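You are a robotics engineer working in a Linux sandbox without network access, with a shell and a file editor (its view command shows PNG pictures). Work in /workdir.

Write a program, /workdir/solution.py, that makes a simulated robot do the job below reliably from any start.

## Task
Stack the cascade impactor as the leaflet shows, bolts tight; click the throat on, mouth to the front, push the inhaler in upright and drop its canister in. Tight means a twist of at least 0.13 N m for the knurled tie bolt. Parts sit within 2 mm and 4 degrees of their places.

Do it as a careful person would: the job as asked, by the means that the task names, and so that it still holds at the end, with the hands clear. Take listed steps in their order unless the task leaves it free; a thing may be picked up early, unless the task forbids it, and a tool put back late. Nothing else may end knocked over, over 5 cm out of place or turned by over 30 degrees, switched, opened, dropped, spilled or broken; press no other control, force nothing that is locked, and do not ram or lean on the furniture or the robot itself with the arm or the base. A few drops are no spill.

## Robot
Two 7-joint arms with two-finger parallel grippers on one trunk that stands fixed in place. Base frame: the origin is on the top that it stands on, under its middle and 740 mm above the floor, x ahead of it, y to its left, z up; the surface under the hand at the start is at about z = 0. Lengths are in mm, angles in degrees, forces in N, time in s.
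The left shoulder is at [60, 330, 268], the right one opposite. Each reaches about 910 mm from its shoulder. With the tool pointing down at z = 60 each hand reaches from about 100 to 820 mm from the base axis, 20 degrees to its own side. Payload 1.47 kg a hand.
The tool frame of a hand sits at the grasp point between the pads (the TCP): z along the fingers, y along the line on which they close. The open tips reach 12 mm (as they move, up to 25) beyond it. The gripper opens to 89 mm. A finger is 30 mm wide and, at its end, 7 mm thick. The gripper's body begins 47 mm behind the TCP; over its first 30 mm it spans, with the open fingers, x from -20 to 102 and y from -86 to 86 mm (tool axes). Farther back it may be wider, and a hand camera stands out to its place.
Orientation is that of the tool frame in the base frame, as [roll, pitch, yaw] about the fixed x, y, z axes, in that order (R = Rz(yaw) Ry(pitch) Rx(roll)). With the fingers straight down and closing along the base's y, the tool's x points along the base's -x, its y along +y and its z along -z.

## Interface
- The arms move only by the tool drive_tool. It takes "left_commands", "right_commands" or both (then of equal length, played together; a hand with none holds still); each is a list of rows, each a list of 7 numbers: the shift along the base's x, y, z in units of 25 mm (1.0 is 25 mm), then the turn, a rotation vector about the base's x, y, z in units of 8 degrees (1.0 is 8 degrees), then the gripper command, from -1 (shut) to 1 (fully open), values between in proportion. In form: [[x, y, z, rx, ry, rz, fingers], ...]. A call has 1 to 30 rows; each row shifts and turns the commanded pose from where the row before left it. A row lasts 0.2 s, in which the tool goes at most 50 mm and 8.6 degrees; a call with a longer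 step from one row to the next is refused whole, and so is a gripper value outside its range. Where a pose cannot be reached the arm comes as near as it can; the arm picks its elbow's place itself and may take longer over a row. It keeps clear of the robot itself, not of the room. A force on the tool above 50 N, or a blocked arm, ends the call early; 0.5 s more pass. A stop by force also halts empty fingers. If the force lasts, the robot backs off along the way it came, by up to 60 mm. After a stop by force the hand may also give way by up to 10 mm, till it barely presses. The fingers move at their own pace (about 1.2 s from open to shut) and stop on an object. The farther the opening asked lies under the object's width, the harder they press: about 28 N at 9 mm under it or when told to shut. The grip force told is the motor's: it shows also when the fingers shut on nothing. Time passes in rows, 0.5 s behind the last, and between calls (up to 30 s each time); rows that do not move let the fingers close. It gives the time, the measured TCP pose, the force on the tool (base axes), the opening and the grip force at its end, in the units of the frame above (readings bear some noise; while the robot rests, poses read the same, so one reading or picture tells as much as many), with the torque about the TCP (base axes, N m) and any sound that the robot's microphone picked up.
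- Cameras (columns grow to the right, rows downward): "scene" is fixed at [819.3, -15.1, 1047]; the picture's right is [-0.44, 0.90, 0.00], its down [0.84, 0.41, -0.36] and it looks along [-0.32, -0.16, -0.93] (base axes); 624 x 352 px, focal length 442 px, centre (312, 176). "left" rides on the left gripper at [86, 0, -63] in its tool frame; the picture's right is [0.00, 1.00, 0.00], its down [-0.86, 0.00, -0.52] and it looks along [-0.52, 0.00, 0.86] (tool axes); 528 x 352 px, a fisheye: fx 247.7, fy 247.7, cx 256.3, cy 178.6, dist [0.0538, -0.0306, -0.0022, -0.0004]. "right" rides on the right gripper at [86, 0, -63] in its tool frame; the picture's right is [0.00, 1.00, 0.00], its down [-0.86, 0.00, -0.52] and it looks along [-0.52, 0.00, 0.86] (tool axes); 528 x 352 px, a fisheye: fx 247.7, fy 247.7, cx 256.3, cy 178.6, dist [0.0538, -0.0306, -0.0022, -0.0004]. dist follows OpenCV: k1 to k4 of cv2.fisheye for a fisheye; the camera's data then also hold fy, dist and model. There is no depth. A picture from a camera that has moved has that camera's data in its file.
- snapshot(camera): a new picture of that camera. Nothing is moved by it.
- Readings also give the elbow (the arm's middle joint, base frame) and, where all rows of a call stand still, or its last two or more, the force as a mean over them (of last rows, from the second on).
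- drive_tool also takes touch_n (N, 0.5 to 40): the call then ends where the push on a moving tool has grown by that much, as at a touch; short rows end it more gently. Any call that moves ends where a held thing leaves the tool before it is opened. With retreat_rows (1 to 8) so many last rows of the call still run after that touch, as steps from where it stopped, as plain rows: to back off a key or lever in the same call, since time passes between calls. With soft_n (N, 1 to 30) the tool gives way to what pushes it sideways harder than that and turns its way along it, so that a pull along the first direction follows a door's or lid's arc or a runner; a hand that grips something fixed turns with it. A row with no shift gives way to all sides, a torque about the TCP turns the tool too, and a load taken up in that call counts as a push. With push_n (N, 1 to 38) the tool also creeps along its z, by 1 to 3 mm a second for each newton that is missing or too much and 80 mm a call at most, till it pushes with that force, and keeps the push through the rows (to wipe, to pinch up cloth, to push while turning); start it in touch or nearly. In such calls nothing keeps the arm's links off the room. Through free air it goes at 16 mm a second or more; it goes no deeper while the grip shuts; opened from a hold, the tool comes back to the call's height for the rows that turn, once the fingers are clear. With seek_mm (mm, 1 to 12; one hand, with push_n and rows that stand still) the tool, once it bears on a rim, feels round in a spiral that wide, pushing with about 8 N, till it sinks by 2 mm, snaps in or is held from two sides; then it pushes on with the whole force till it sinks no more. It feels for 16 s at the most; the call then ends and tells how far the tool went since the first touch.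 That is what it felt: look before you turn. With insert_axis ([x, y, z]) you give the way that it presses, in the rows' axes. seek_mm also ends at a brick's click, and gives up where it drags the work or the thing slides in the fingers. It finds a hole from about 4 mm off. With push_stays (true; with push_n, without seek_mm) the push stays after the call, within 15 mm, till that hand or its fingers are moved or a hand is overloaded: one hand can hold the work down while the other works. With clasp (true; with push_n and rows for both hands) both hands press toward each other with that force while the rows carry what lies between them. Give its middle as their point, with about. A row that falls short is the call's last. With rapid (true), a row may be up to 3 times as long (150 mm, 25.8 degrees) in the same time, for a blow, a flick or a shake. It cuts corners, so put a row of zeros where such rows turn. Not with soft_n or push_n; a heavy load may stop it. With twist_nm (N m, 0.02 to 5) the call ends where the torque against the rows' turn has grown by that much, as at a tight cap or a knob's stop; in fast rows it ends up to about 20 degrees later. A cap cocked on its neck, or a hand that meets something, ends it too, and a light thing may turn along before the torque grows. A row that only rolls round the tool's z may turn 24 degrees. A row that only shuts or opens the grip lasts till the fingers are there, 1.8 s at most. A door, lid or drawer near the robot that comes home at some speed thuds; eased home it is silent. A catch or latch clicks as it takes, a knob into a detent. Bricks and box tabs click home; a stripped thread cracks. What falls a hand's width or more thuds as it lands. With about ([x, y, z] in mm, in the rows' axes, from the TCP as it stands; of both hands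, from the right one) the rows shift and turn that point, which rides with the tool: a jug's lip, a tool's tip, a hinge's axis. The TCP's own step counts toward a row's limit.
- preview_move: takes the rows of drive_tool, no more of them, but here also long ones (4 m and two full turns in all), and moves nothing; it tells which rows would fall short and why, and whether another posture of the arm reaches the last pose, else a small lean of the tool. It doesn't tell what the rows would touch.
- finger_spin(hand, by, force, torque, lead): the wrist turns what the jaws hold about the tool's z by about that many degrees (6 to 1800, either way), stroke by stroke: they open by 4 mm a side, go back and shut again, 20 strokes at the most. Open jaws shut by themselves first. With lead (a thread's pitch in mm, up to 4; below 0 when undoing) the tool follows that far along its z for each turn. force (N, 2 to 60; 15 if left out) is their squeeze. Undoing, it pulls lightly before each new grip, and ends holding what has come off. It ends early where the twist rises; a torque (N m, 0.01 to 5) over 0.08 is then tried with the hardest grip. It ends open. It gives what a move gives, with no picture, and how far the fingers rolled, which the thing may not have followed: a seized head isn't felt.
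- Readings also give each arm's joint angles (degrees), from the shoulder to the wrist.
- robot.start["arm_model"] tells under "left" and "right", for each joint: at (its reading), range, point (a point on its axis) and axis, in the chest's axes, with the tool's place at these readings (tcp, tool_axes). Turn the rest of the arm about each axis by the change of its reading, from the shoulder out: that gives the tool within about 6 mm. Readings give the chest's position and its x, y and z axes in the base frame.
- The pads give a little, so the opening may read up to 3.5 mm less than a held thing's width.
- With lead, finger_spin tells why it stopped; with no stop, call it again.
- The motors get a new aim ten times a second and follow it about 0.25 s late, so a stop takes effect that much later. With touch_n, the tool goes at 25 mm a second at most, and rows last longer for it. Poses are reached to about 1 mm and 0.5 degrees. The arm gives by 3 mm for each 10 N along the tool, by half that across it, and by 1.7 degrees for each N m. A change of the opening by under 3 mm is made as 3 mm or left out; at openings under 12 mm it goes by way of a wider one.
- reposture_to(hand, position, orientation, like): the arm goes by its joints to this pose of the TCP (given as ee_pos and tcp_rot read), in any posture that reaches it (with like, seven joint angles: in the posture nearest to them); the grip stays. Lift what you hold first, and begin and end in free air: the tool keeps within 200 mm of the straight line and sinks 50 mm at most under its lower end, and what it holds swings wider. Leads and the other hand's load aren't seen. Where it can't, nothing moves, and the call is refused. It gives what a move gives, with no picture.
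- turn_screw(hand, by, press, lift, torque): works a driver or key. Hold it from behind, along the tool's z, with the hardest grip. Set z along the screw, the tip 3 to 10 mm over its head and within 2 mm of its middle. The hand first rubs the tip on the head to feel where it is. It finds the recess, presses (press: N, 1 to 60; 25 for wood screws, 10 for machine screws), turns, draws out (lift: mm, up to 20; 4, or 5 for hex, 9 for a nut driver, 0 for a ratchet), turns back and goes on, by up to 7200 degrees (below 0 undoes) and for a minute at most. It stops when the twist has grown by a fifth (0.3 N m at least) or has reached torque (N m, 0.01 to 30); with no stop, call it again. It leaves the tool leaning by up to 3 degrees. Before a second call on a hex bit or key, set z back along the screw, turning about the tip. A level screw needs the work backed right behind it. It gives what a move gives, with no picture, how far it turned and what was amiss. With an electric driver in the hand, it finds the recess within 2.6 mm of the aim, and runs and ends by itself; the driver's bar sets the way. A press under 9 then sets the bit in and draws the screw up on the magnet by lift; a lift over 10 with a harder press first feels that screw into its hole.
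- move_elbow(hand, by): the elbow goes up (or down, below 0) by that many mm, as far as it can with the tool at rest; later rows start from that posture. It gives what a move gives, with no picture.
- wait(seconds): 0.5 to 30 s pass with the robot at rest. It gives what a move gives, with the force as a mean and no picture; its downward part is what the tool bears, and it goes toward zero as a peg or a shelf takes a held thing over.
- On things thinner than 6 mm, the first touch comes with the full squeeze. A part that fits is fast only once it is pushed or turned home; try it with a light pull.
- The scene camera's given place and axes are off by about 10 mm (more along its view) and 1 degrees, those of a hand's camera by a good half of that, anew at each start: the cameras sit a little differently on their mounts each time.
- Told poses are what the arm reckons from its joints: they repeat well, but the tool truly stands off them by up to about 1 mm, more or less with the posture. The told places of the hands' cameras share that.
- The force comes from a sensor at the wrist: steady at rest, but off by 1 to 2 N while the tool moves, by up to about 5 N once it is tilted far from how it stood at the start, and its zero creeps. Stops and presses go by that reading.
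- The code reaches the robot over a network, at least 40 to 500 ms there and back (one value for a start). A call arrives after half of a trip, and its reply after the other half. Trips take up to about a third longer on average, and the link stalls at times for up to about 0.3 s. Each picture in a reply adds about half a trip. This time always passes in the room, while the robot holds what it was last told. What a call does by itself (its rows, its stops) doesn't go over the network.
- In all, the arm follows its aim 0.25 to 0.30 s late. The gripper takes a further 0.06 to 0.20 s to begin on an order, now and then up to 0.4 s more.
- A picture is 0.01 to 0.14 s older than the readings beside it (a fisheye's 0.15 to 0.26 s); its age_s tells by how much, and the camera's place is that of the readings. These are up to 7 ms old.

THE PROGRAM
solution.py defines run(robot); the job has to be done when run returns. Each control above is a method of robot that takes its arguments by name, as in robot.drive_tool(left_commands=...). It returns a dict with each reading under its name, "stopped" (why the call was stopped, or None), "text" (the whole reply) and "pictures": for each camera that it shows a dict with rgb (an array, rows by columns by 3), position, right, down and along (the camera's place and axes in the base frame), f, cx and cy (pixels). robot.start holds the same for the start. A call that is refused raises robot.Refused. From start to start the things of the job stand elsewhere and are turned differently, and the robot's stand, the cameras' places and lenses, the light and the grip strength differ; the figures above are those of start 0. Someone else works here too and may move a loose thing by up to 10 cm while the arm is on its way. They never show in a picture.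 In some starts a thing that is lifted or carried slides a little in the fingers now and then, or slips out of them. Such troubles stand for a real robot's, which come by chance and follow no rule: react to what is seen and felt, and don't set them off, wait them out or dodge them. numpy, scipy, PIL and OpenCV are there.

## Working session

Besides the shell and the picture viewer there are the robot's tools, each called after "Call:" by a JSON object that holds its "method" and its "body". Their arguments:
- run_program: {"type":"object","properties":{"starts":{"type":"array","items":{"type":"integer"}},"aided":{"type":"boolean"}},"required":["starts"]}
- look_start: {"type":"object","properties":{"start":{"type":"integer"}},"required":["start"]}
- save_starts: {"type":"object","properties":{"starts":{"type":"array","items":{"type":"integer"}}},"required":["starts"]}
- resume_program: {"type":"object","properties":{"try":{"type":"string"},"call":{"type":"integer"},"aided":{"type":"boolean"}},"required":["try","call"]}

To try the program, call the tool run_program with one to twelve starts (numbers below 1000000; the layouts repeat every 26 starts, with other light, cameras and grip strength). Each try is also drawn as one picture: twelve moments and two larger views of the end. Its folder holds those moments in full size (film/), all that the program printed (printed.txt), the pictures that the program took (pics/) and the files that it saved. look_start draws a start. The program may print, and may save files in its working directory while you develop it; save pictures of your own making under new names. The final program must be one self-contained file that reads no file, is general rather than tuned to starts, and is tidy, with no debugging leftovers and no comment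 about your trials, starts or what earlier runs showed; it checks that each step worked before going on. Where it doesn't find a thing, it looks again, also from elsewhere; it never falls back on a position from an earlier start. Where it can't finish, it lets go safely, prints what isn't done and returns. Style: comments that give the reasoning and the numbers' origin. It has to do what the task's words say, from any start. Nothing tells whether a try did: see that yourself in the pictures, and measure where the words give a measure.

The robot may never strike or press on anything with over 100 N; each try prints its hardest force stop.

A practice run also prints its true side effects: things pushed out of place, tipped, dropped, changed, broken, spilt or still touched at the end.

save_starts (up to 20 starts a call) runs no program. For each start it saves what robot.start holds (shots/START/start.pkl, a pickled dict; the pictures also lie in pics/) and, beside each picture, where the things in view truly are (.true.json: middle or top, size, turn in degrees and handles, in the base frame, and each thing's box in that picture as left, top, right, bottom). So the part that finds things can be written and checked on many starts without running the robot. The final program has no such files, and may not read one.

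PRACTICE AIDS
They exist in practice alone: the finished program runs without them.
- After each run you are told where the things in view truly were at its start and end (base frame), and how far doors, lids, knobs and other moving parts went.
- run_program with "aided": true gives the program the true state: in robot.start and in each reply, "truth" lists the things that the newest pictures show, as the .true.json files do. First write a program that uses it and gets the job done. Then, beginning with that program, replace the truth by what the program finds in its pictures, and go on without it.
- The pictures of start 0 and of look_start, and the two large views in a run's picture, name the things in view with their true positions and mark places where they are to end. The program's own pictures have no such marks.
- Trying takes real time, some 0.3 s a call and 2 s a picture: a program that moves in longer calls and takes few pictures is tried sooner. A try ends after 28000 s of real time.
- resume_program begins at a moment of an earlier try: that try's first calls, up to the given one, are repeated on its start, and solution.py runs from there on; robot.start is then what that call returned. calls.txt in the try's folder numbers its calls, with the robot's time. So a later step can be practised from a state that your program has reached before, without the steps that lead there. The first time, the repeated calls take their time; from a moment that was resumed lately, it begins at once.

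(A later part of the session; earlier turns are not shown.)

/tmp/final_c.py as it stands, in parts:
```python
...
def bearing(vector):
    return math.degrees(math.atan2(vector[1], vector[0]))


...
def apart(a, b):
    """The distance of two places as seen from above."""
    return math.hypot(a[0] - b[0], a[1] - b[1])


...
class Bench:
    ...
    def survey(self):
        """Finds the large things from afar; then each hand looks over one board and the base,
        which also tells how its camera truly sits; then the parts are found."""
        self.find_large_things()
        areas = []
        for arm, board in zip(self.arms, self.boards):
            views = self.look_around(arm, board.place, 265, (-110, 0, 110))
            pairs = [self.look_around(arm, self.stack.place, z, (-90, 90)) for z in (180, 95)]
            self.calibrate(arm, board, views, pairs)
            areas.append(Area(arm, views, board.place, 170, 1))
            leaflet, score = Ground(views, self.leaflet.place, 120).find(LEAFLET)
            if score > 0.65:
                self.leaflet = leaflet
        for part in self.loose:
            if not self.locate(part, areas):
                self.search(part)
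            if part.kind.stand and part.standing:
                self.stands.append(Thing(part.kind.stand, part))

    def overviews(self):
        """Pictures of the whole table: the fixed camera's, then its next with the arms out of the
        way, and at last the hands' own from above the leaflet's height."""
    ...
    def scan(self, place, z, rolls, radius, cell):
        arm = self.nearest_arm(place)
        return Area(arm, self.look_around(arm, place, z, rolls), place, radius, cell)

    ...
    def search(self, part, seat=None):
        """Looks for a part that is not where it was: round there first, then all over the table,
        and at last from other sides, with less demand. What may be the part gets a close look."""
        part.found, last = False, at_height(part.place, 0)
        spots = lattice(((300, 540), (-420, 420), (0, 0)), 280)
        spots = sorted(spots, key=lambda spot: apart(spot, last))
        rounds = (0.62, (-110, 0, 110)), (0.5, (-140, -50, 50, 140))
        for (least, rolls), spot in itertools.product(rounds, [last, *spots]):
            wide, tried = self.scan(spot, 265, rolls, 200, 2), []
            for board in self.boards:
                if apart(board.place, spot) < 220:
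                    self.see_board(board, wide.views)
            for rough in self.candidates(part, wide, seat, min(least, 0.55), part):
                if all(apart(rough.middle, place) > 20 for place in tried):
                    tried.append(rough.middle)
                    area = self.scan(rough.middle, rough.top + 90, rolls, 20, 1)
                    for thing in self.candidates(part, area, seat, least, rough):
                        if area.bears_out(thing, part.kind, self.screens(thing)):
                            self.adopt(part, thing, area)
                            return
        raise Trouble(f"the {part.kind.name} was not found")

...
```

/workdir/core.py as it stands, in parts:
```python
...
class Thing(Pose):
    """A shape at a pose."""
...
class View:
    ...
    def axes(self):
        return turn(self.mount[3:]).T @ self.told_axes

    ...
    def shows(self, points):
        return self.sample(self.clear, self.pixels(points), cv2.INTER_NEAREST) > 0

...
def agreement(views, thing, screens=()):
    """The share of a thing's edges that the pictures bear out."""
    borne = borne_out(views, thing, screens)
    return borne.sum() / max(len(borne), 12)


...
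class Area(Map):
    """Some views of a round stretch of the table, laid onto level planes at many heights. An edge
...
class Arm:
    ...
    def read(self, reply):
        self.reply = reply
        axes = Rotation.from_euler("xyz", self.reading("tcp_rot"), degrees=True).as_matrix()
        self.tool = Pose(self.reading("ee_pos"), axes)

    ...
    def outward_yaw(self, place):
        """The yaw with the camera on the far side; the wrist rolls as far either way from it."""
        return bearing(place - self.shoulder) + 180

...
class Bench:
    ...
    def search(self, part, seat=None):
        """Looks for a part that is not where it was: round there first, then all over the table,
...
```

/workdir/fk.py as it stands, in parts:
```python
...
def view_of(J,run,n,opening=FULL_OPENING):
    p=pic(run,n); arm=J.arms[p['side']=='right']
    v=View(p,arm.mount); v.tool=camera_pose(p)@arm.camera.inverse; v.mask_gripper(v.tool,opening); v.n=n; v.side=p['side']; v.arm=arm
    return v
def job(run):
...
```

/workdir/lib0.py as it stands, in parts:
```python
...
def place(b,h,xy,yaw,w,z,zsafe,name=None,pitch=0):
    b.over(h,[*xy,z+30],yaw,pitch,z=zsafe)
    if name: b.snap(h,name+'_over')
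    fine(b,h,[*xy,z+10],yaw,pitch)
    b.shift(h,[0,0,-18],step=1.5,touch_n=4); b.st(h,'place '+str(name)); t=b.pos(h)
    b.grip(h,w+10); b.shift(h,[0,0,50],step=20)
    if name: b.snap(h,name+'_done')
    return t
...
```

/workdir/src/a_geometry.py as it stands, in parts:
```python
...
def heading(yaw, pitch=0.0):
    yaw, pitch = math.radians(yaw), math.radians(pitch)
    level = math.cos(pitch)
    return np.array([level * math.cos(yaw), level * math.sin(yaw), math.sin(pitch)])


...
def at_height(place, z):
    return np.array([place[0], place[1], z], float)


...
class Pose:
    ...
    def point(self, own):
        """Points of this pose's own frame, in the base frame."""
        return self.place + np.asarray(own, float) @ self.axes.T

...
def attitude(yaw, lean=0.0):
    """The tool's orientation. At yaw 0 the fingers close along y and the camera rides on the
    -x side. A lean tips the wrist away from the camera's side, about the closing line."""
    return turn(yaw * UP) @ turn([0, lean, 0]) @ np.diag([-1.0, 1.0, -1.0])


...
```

View /tmp/m1077.png

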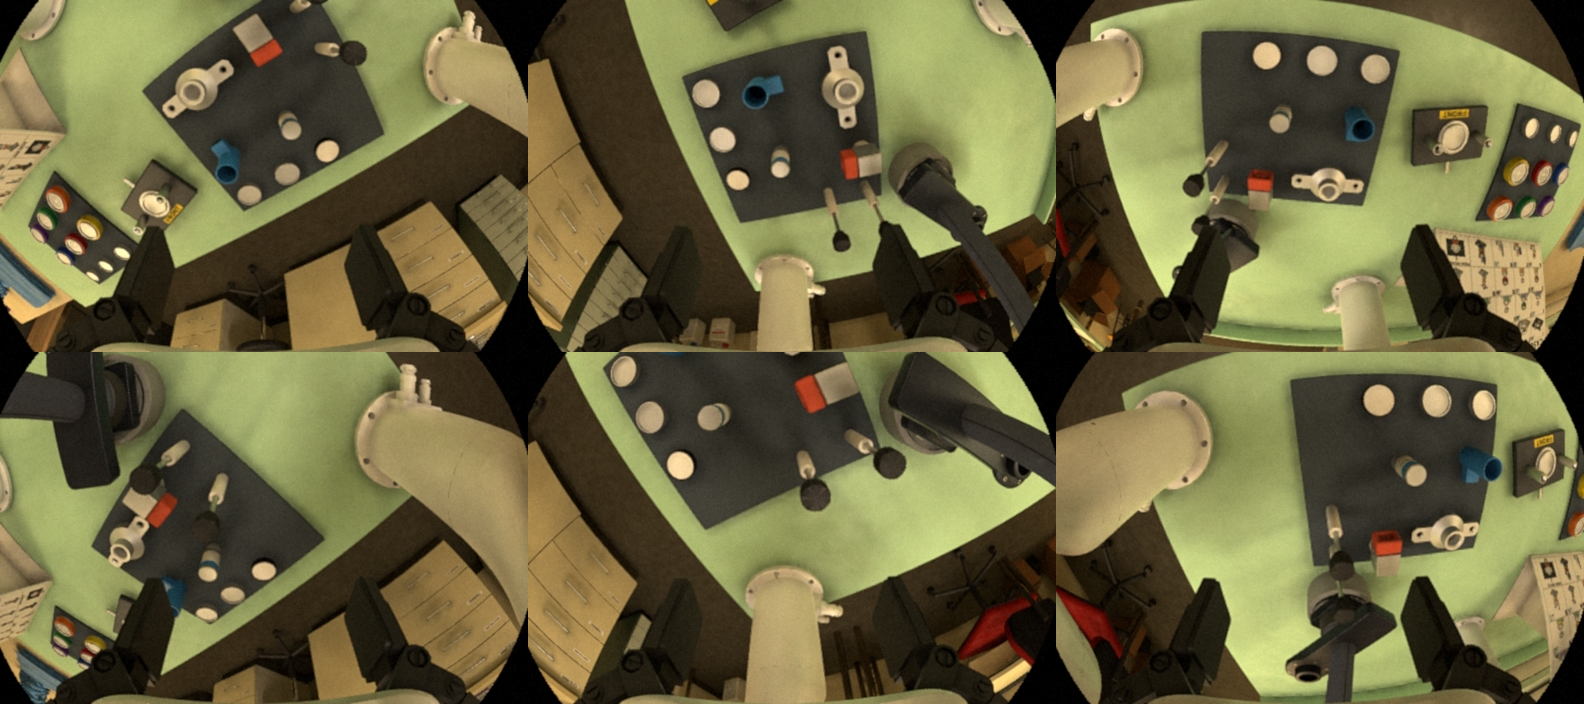

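```bash
cd /workdir; cat > t91.py <<'E'
exec(open('fk.py').read())
import time
t0=time.time()
class Stop(Exception): pass
def locate(self, part, areas):
    r=old(self,part,areas)
    if r: return r
    run=sys.argv[1]; arm=self.arms[0]; b=self.boards[0]
    for ns in ([53,56,58],[62,64,68]):
        vs=[view_of(self,run,n) for n in ns]
        print(ns,[(v.tool.place.round(),round(v.tool.yaw)) for v in vs])
        for name,views in (('alone',vs),('with',areas[0].views+vs)):
            a=Area(arm,views,b.place,170,1)
            r=old(self,part,[a]); th=Thing(part.shape+part.kind.stand,part)
            print(name,r,part.place.round(1),r and round(agreement(views,th),2),round(time.time()-t0),flush=True)
            if r: keep=Pose(part.place.copy(),part.axes.copy())
            part.found=False
    # which views would show the knob
    knob=np.array([[60,74,128.],[60,74,108.],[60,74,40.]])
    print('survey',[(v.shows(knob).astype(int).tolist()) for v in areas[0].views])
    v0=areas[0].views[0]
    for z in (265,330):
      for roll in (-165,-140,-110,-80,-55,-30,0,30,55,80,110,140,165):
        middle=b.place; yaw=arm.outward_yaw(middle)+roll
        pose=Pose(at_height(middle-0.08*z*heading(yaw),z),attitude(yaw))
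        moved=(v0.tool@pose.inverse).point(knob)
        print(z,roll,v0.shows(moved).astype(int).tolist(),end='; ')
      print()
    raise Stop
old=Bench.locate; Bench.locate=locate
try: job(sys.argv[1])
except Stop: pass
E
timeout 150 python3 t91.py 061_start1077; ls runs | grep -E "start(11|37|63|89|115|141|999|1025|1051)$"; python3 - <<'E'
import os,re
for d in sorted(os.listdir('/workdir/runs')):
    m=re.search(r'start(\d+)',d)
    if m and int(m.group(1))%26==11: 
        p=f'/workdir/runs/{d}/printed.txt'
        print(d, open(p).read()[-200:].replace('\n',' | ') if os.path.exists(p) else None)
E
cat build.sh
```

```text
[53, 56, 58] [(array([207.,  15., 265.]), -138), (array([197., -20., 265.]), -249), (array([168.,  -1., 265.]), 1)]
alone True [67.  66.1  8. ] 0.93 25
with True [67.  66.3  8. ] 0.93 25
[62, 64, 68] [(array([102., 148., 219.]), -2), (array([125., 131., 220.]), -252), (array([133., 158., 220.]), -142)]
alone True [66.4 66.1  8. ] 0.77 26
with True [66.4 66.2  8. ] 0.77 26
survey [[0, 0, 0], [0, 0, 1], [1, 1, 1]]
265 -165 [1, 1, 1]; 265 -140 [1, 1, 1]; 265 -110 [0, 1, 1]; 265 -80 [1, 1, 1]; 265 -55 [1, 1, 1]; 265 -30 [1, 1, 1]; 265 0 [1, 1, 1]; 265 30 [1, 1, 1]; 265 55 [1, 1, 1]; 265 80 [1, 1, 1]; 265 110 [1, 1, 1]; 265 140 [1, 1, 1]; 265 165 [1, 1, 1]; 
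330 -165 [1, 1, 1]; 330 -140 [1, 1, 1]; 330 -110 [1, 1, 1]; 330 -80 [1, 1, 1]; 330 -55 [1, 1, 1]; 330 -30 [1, 1, 1]; 330 0 [1, 1, 1]; 330 30 [1, 1, 1]; 330 55 [1, 1, 1]; 330 80 [1, 1, 1]; 330 110 [1, 1, 1]; 330 140 [1, 1, 1]; 330 165 [1, 1, 1]; 
017_start11
018_start11
019_start11
020_start11
021_start11
023_start11
024_start11
039_start141
053_start1051
017_start11 n run |     print("calls", REC.n, "clock", REC.last["clock"], "real", round(_time.time() - t), "cpu", round(_time.process_time())) |                                    ~~~~~~~~^^^^^^^^^ | KeyError: 'clock' | 
018_start11 l -110 -123.3; l 0 -29.0; l 110 64.1; l 70 34.4; l -70 -92.3; r -110 110.8; r 0 0.8; r 110 -108.5; r 70 -74.1; r -70 59.2; calls 28 clock 57.1 real 55 cpu 1 | 
019_start11 cup under the red stage; stack the red stage; put the cone on; put the bolts in; tighten the bolts; click the throat on; push the inhaler in; drop the canister in | calls 59 clock 114.7 real 115 cpu 15 | 
020_start11 [82.9, 138.2, 495.0] | right_ee_pos: [430.1, -429.6, 329.5] | right_tcp_rot: [179.9, 0.2, -83.5] | right_force: [-0.4, -0.3, 0.0] | right_mean force: [-0.25, -0.11, 0.02] | right_ft_torque: [0.05, -0.05, 0.0] |  | 
021_start11 Stopped: the bolt does not go home. | Not done: put the bolts in; tighten the bolts; click the throat on; push the inhaler in; drop the canister in | calls 376 clock 571.3 real 585 cpu 21 | 
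023_start11  -47.5] F [0.3 0.3 3.4] [-0.02 0.03 0.03]  | soft [348.9 -73.7 184.7] [-179.7 0.0 -47.5] F [0.4 0.1 3.3] [0.00 0.03 0.03]  | open [348.6 -73.5 183.1] [-179.7 0.0 -47.5] F [0.0 0.2 0.1] [-0.02 0.01 0.02]  | 
024_start11 Stopped: the red stage does not go home. | Not done: stack the red stage; put the cone on; put the bolts in; tigh | calls 323 clock 480.8 real 760 cpu 21 | 
039_start141 The bolts bear 0.23 and 0.26 N m. | The impactor is assembled. | calls 673 real 1417 cpu 47 | 
051_start349 The impactor is assembled. | calls 52 real 218 cpu 40 | 
053_start1051 as slipped out of the fingers. | The canister has slipped out of the fingers. | Stopped: the canister was not found. | Not done: drop the canister in; set the inhaler home and straight; take the hands away | 
061_start1077 tage; stack the red stage; put the cone on; put the bolts in; tighten the bolts; click the throat on; push the inhaler in; drop the canister in; set the inhaler home and straight; take the hands away | 
#!/bin/bash
# build.sh [RUN N]: core.py (with dev lines), solution.py (dev harness, resuming at the step that begins at call N); build.sh final: the clean program
cd /workdir; cat src/[a-y]_*.py > core.py
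if [ "$1" = final ]; then grep -v '#DEV' core.py > solution.py; else cat core.py dev.py > solution.py; [ -n "$1" ] && sed -i "s|^RESUME = None|RESUME = ('/workdir/runs/$1', $2)|" solution.py; fi; true
```

```bash
cd /workdir; cp -r src /tmp/src_c; ./build.sh final; cmp solution.py /tmp/final_c.py && echo "sources match the last build"
python3 - <<'E'
p='/workdir/src/g_bench.py'
s=open(p).read()
a='''        for part in self.loose:
            if not self.locate(part, areas):
                self.search(part)
'''
b='''        for part in self.loose:
            if not self.locate(part, areas):
                # The fingers or a picture's border can hide a tall part in all the first views.
                again = [self.scan(board.place, 265, (-90, -30, 30, 90), 170, 1)
                         for board in self.boards]
                if not self.locate(part, again):
                    self.search(part)
'''
assert s.count(a)==1; s=s.replace(a,b)
a='''                if all(apart(rough.middle, place) > 20 for place in tried):
'''
b='''                behind = abs(bearing(rough.middle)) > 110  # where the shoulders don't turn to
                if not behind and all(apart(rough.middle, place) > 20 for place in tried):
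'''
assert s.count(a)==1; s=s.replace(a,b)
open(p,'w').write(s)
E
./build.sh final; diff /tmp/final_c.py solution.py; grep -n "^def bearing" -A4 solution.py; python3 -c "import solution; print('imports')"; awk 'length>100' solution.py | wc -l; cp solution.py /tmp/final_d.py
```

```text
sources match the last build
1322c1322,1326
<                 self.search(part)
---
>                 # The fingers or a picture's border can hide a tall part in all the first views.
>                 again = [self.scan(board.place, 265, (-90, -30, 30, 90), 170, 1)
>                          for board in self.boards]
>                 if not self.locate(part, again):
>                     self.search(part)
1451c1455,1456
<                 if all(apart(rough.middle, place) > 20 for place in tried):
---
>                 behind = abs(bearing(rough.middle)) > 110  # where the shoulders don't turn to
>                 if not behind and all(apart(rough.middle, place) > 20 for place in tried):
65:def bearing(vector):
66-    return math.degrees(math.atan2(vector[1], vector[0]))
67-
68-
69-def wrap(angle, period=360):
imports
0
```

```bash
cd /workdir; sed -i "s|# where the shoulders don't turn to|# the hands don't get behind the mast|" src/g_bench.py; ./build.sh final; grep -n "behind = " solution.py; awk 'length>100' solution.py | wc -l; python3 -c "import solution; print('imports')"; cp solution.py /tmp/final_d.py
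```

```text
1455:                behind = abs(bearing(rough.middle)) > 110  # the hands don't get behind the mast
0
imports
```

Call:
{"method": "run_program", "body": {"starts": [1077,1103]}}

```text
start 1077: the program ran to its end; ended at 1364 s after 722 calls; force stops 0; side effects: none; picture: runs/063_start1077/film.png
truly, at the start (base frame, mm): impactor base middle [380.0, -105.0, 26.0], turned 149.0 degrees; black filter cassette middle [244.0, 155.0, 14.0], turned 134.0 degrees; purple impactor stage middle [552.0, -425.0, 19.0], turned 139.0 degrees; collection cup middle [292.0, 106.0, 14.0], turned 134.0 degrees; blue impactor stage middle [609.0, -360.0, 19.0], turned 139.0 degrees; collection cup middle [339.0, 57.0, 14.0], turned 134.0 degrees; green impactor stage middle [487.0, -368.0, 19.0], turned 139.0 degrees; collection cup middle [538.0, -181.0, 14.0], turned 139.0 degrees; yellow impactor stage middle [479.0, -246.0, 19.0], turned 139.0 degrees; collection cup middle [601.0, -237.0, 14.0], turned 139.0 degrees; orange impactor stage middle [422.0, -312.0, 19.0], turned 139.0 degrees; collection cup middle [665.0, -293.0, 14.0], turned 139.0 degrees; red impactor stage middle [544.0, -303.0, 19.0], turned 139.0 degrees; inlet cone middle [189.0, -37.0, 26.0], turned 134.0 degrees; test inhaler middle [275.0, 13.0, 36.0], turned 134.0 degrees; test canister middle [210.0, 86.0, 36.0], turned 134.0 degrees
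truly, at the end (base frame, mm): impactor base middle [380.0, -106.0, 26.0], turned 149.0 degrees; purple impactor stage middle [385.0, -97.0, 31.0], turned 153.0 degrees; blue impactor stage middle [386.0, -97.0, 49.0], turned 138.0 degrees; green impactor stage middle [385.0, -98.0, 67.0], turned 167.0 degrees; yellow impactor stage middle [385.0, -98.0, 85.0], turned 153.0 degrees; orange impactor stage middle [386.0, -97.0, 103.0], turned 168.0 degrees; red impactor stage middle [386.0, -96.0, 121.0], turned 170.0 degrees; inlet cone middle [386.0, -96.0, 145.0], turned 149.0 degrees; test inhaler middle [408.0, -58.0, 199.0], turned 149.0 degrees; test canister middle [414.0, -51.0, 214.0], turned -136.0 degrees; knurled tie bolt middle [348.0, -75.0, 103.0], turned -151.0 degrees; knurled tie bolt middle [422.0, -118.0, 103.0], turned 111.0 degrees; throat middle [391.0, -87.0, 176.0], turned 150.0 degrees; impactor leaflet middle [333.0, -492.0, 133.0], turned 126.0 degrees; stage board middle [542.0, -305.0, 4.0], turned 139.0 degrees
The bolts bear 0.23 and 0.22 N m.
The impactor is assembled.

start 1103: the program ran to its end; ended at 1491 s after 863 calls; force stops 0; side effects: none; picture: runs/063_start1103/film.png
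truly, at the start (base frame, mm): impactor base middle [380.0, -105.0, 26.0], turned 149.0 degrees; black filter cassette middle [244.0, 155.0, 14.0], turned 134.0 degrees; purple impactor stage middle [552.0, -425.0, 19.0], turned 139.0 degrees; collection cup middle [292.0, 106.0, 14.0], turned 134.0 degrees; blue impactor stage middle [609.0, -360.0, 19.0], turned 139.0 degrees; collection cup middle [339.0, 57.0, 14.0], turned 134.0 degrees; green impactor stage middle [487.0, -368.0, 19.0], turned 139.0 degrees; collection cup middle [538.0, -181.0, 14.0], turned 139.0 degrees; yellow impactor stage middle [479.0, -246.0, 19.0], turned 139.0 degrees; collection cup middle [601.0, -237.0, 14.0], turned 139.0 degrees; orange impactor stage middle [422.0, -312.0, 19.0], turned 139.0 degrees; collection cup middle [665.0, -293.0, 14.0], turned 139.0 degrees; red impactor stage middle [544.0, -303.0, 19.0], turned 139.0 degrees; inlet cone middle [189.0, -37.0, 26.0], turned 134.0 degrees; test inhaler middle [275.0, 13.0, 36.0], turned 134.0 degrees; test canister middle [210.0, 86.0, 36.0], turned 134.0 degrees
truly, at the end (base frame, mm): impactor base middle [380.0, -105.0, 26.0], turned 149.0 degrees; purple impactor stage middle [386.0, -95.0, 31.0], turned 153.0 degrees; blue impactor stage middle [386.0, -95.0, 49.0], turned 137.0 degrees; green impactor stage middle [387.0, -95.0, 67.0], turned 168.0 degrees; yellow impactor stage middle [387.0, -95.0, 85.0], turned 153.0 degrees; orange impactor stage middle [387.0, -95.0, 103.0], turned 167.0 degrees; red impactor stage middle [386.0, -95.0, 121.0], turned 168.0 degrees; inlet cone middle [386.0, -96.0, 145.0], turned 149.0 degrees; test inhaler middle [410.0, -59.0, 199.0], turned 147.0 degrees; test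 canister middle [415.0, -51.0, 214.0], turned -138.0 degrees; knurled tie bolt middle [349.0, -74.0, 103.0], turned -168.0 degrees; knurled tie bolt middle [422.0, -118.0, 103.0], turned -129.0 degrees; throat middle [392.0, -87.0, 175.0], turned 148.0 degrees; impactor leaflet middle [333.0, -492.0, 133.0], turned 126.0 degrees; stage board middle [542.0, -305.0, 4.0], turned 139.0 degrees
The bolts bear 0.20 and 0.23 N m.
The impactor is assembled.
```

View /workdir/runs/063_start1077/film.png

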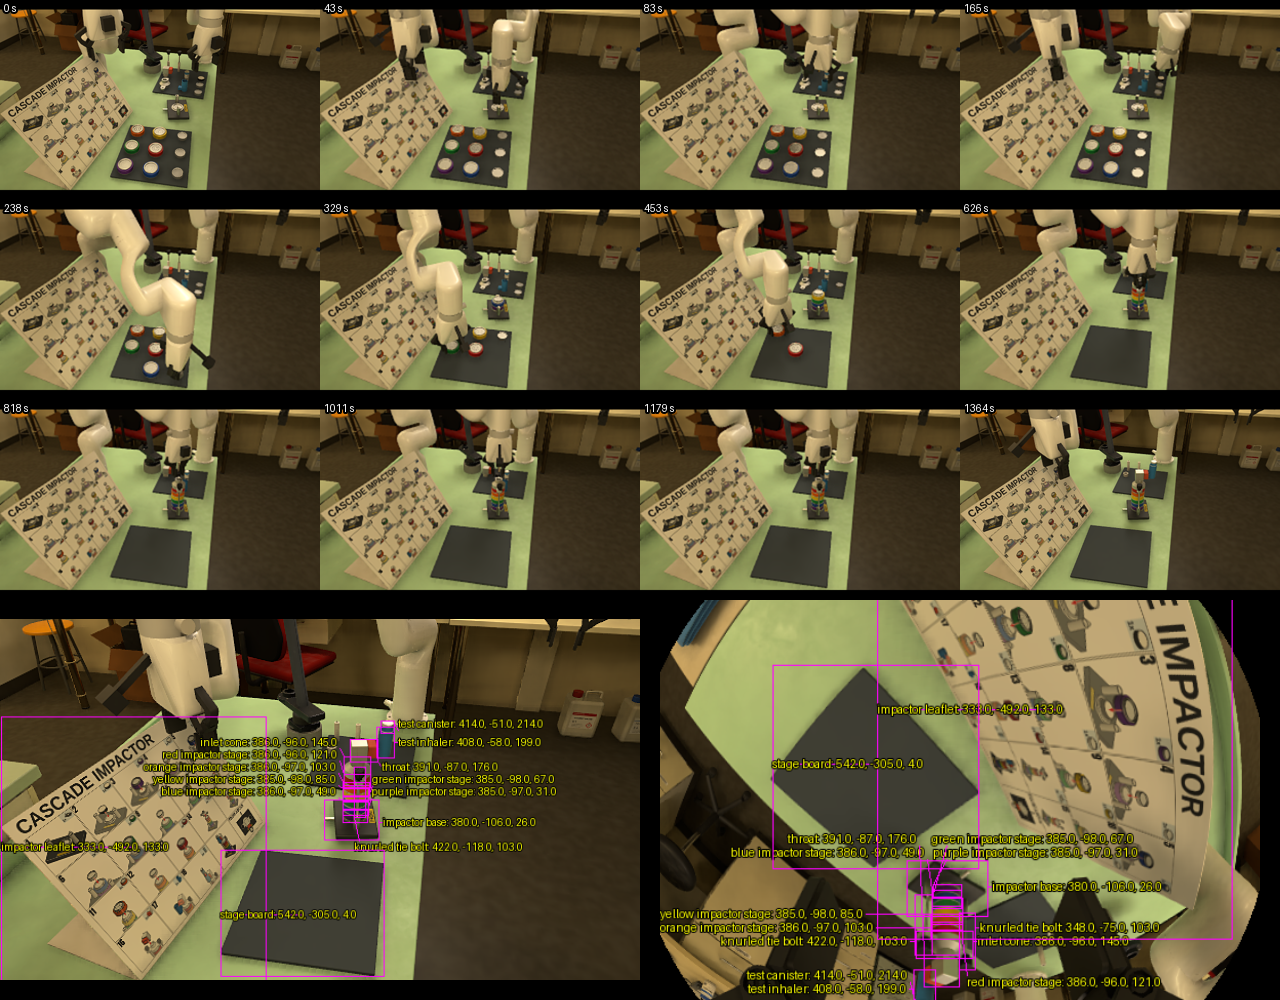

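View /workdir/runs/063_start1103/film.png

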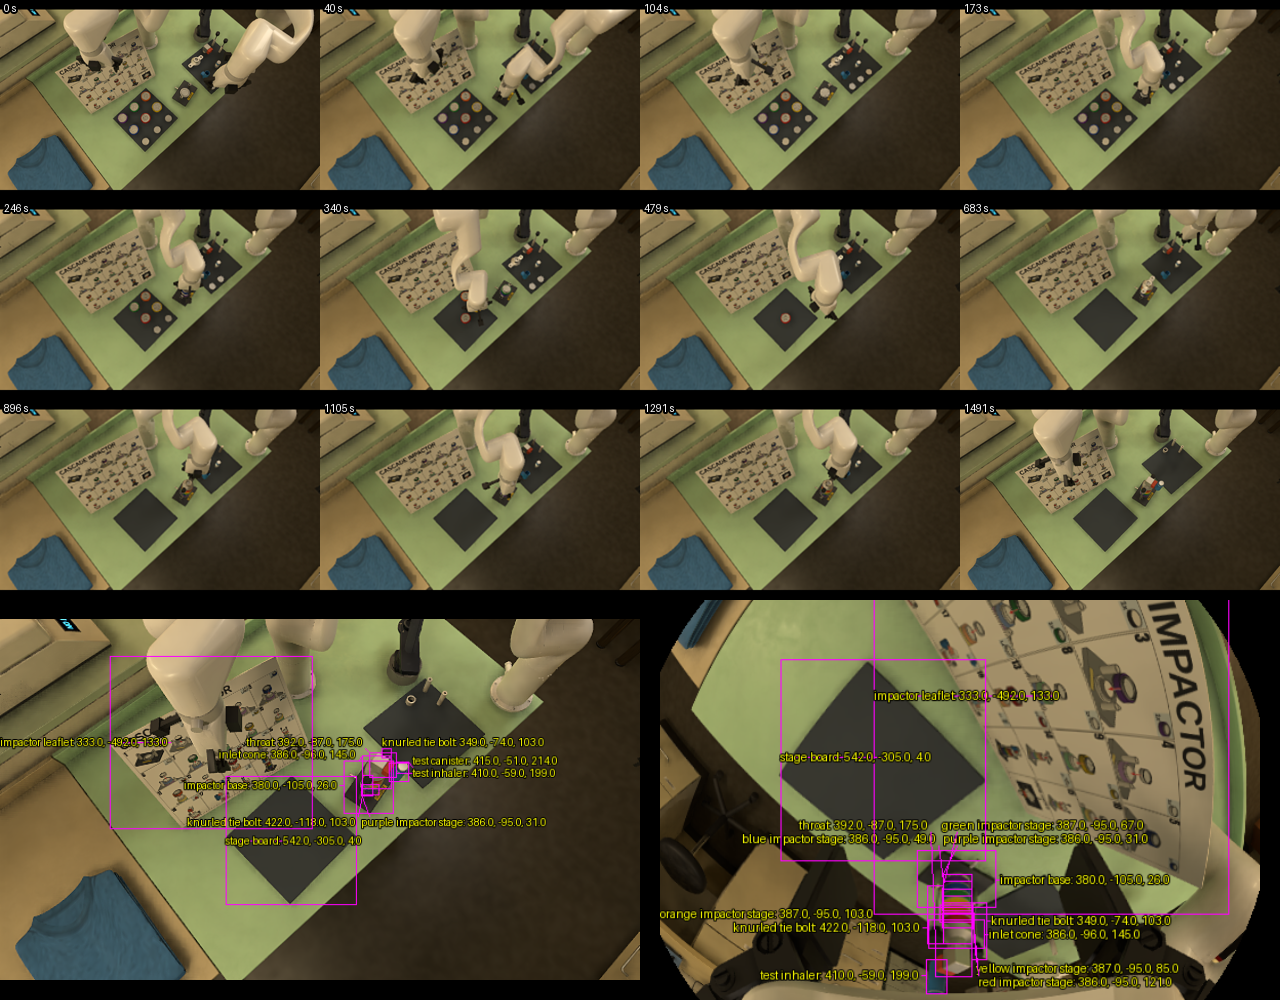

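```bash
cd /workdir; cmp solution.py /tmp/final_d.py && echo same; for s in 1077 1103; do echo == $s; cat runs/063_start$s/printed.txt; ls runs/063_start$s/pics/*.png | wc -l; ls runs/063_start$s/pics/*.png | head -30 | xargs -n1 basename | tr '\n' ' '; echo; done; grep -n "open(\|DEV\|pickle\|truth" solution.py; ls runs | tail -22 | tr '\n' ' '
```

```text
same
== 1077
The bolts bear 0.23 and 0.22 N m.
The impactor is assembled.
138
000_left.png 000_right.png 000_scene.png 005_left.png 009_left.png 013_left.png 017_left.png 020_left.png 023_left.png 026_left.png 031_right.png 035_right.png 038_right.png 042_right.png 045_right.png 047_right.png 050_right.png 054_left.png 057_left.png 059_left.png 062_left.png 067_right.png 069_right.png 072_right.png 074_right.png 079_left.png 081_left.png 088_left.png 092_left.png 101_left.png 
== 1103
The bolts bear 0.20 and 0.23 N m.
The impactor is assembled.
165
000_left.png 000_right.png 000_scene.png 005_left.png 009_left.png 013_left.png 017_left.png 020_left.png 023_left.png 026_left.png 033_right.png 035_right.png 038_right.png 041_right.png 044_right.png 046_right.png 049_right.png 053_left.png 056_left.png 058_left.png 061_left.png 066_right.png 068_right.png 071_right.png 073_right.png 077_right.png 079_right.png 083_right.png 088_right.png 099_right.png 
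055_start111 056_start1045 056_start1047 056_start1048 056_start1049 056_start1050 056_start1052 056_start1053 056_start1055 058_start1045 059_start1045 060_start1045 061_start1063 061_start1064 061_start1065 061_start1071 061_start1072 061_start1077 061_start1078 061_start1080 063_start1077 063_start1103 
```

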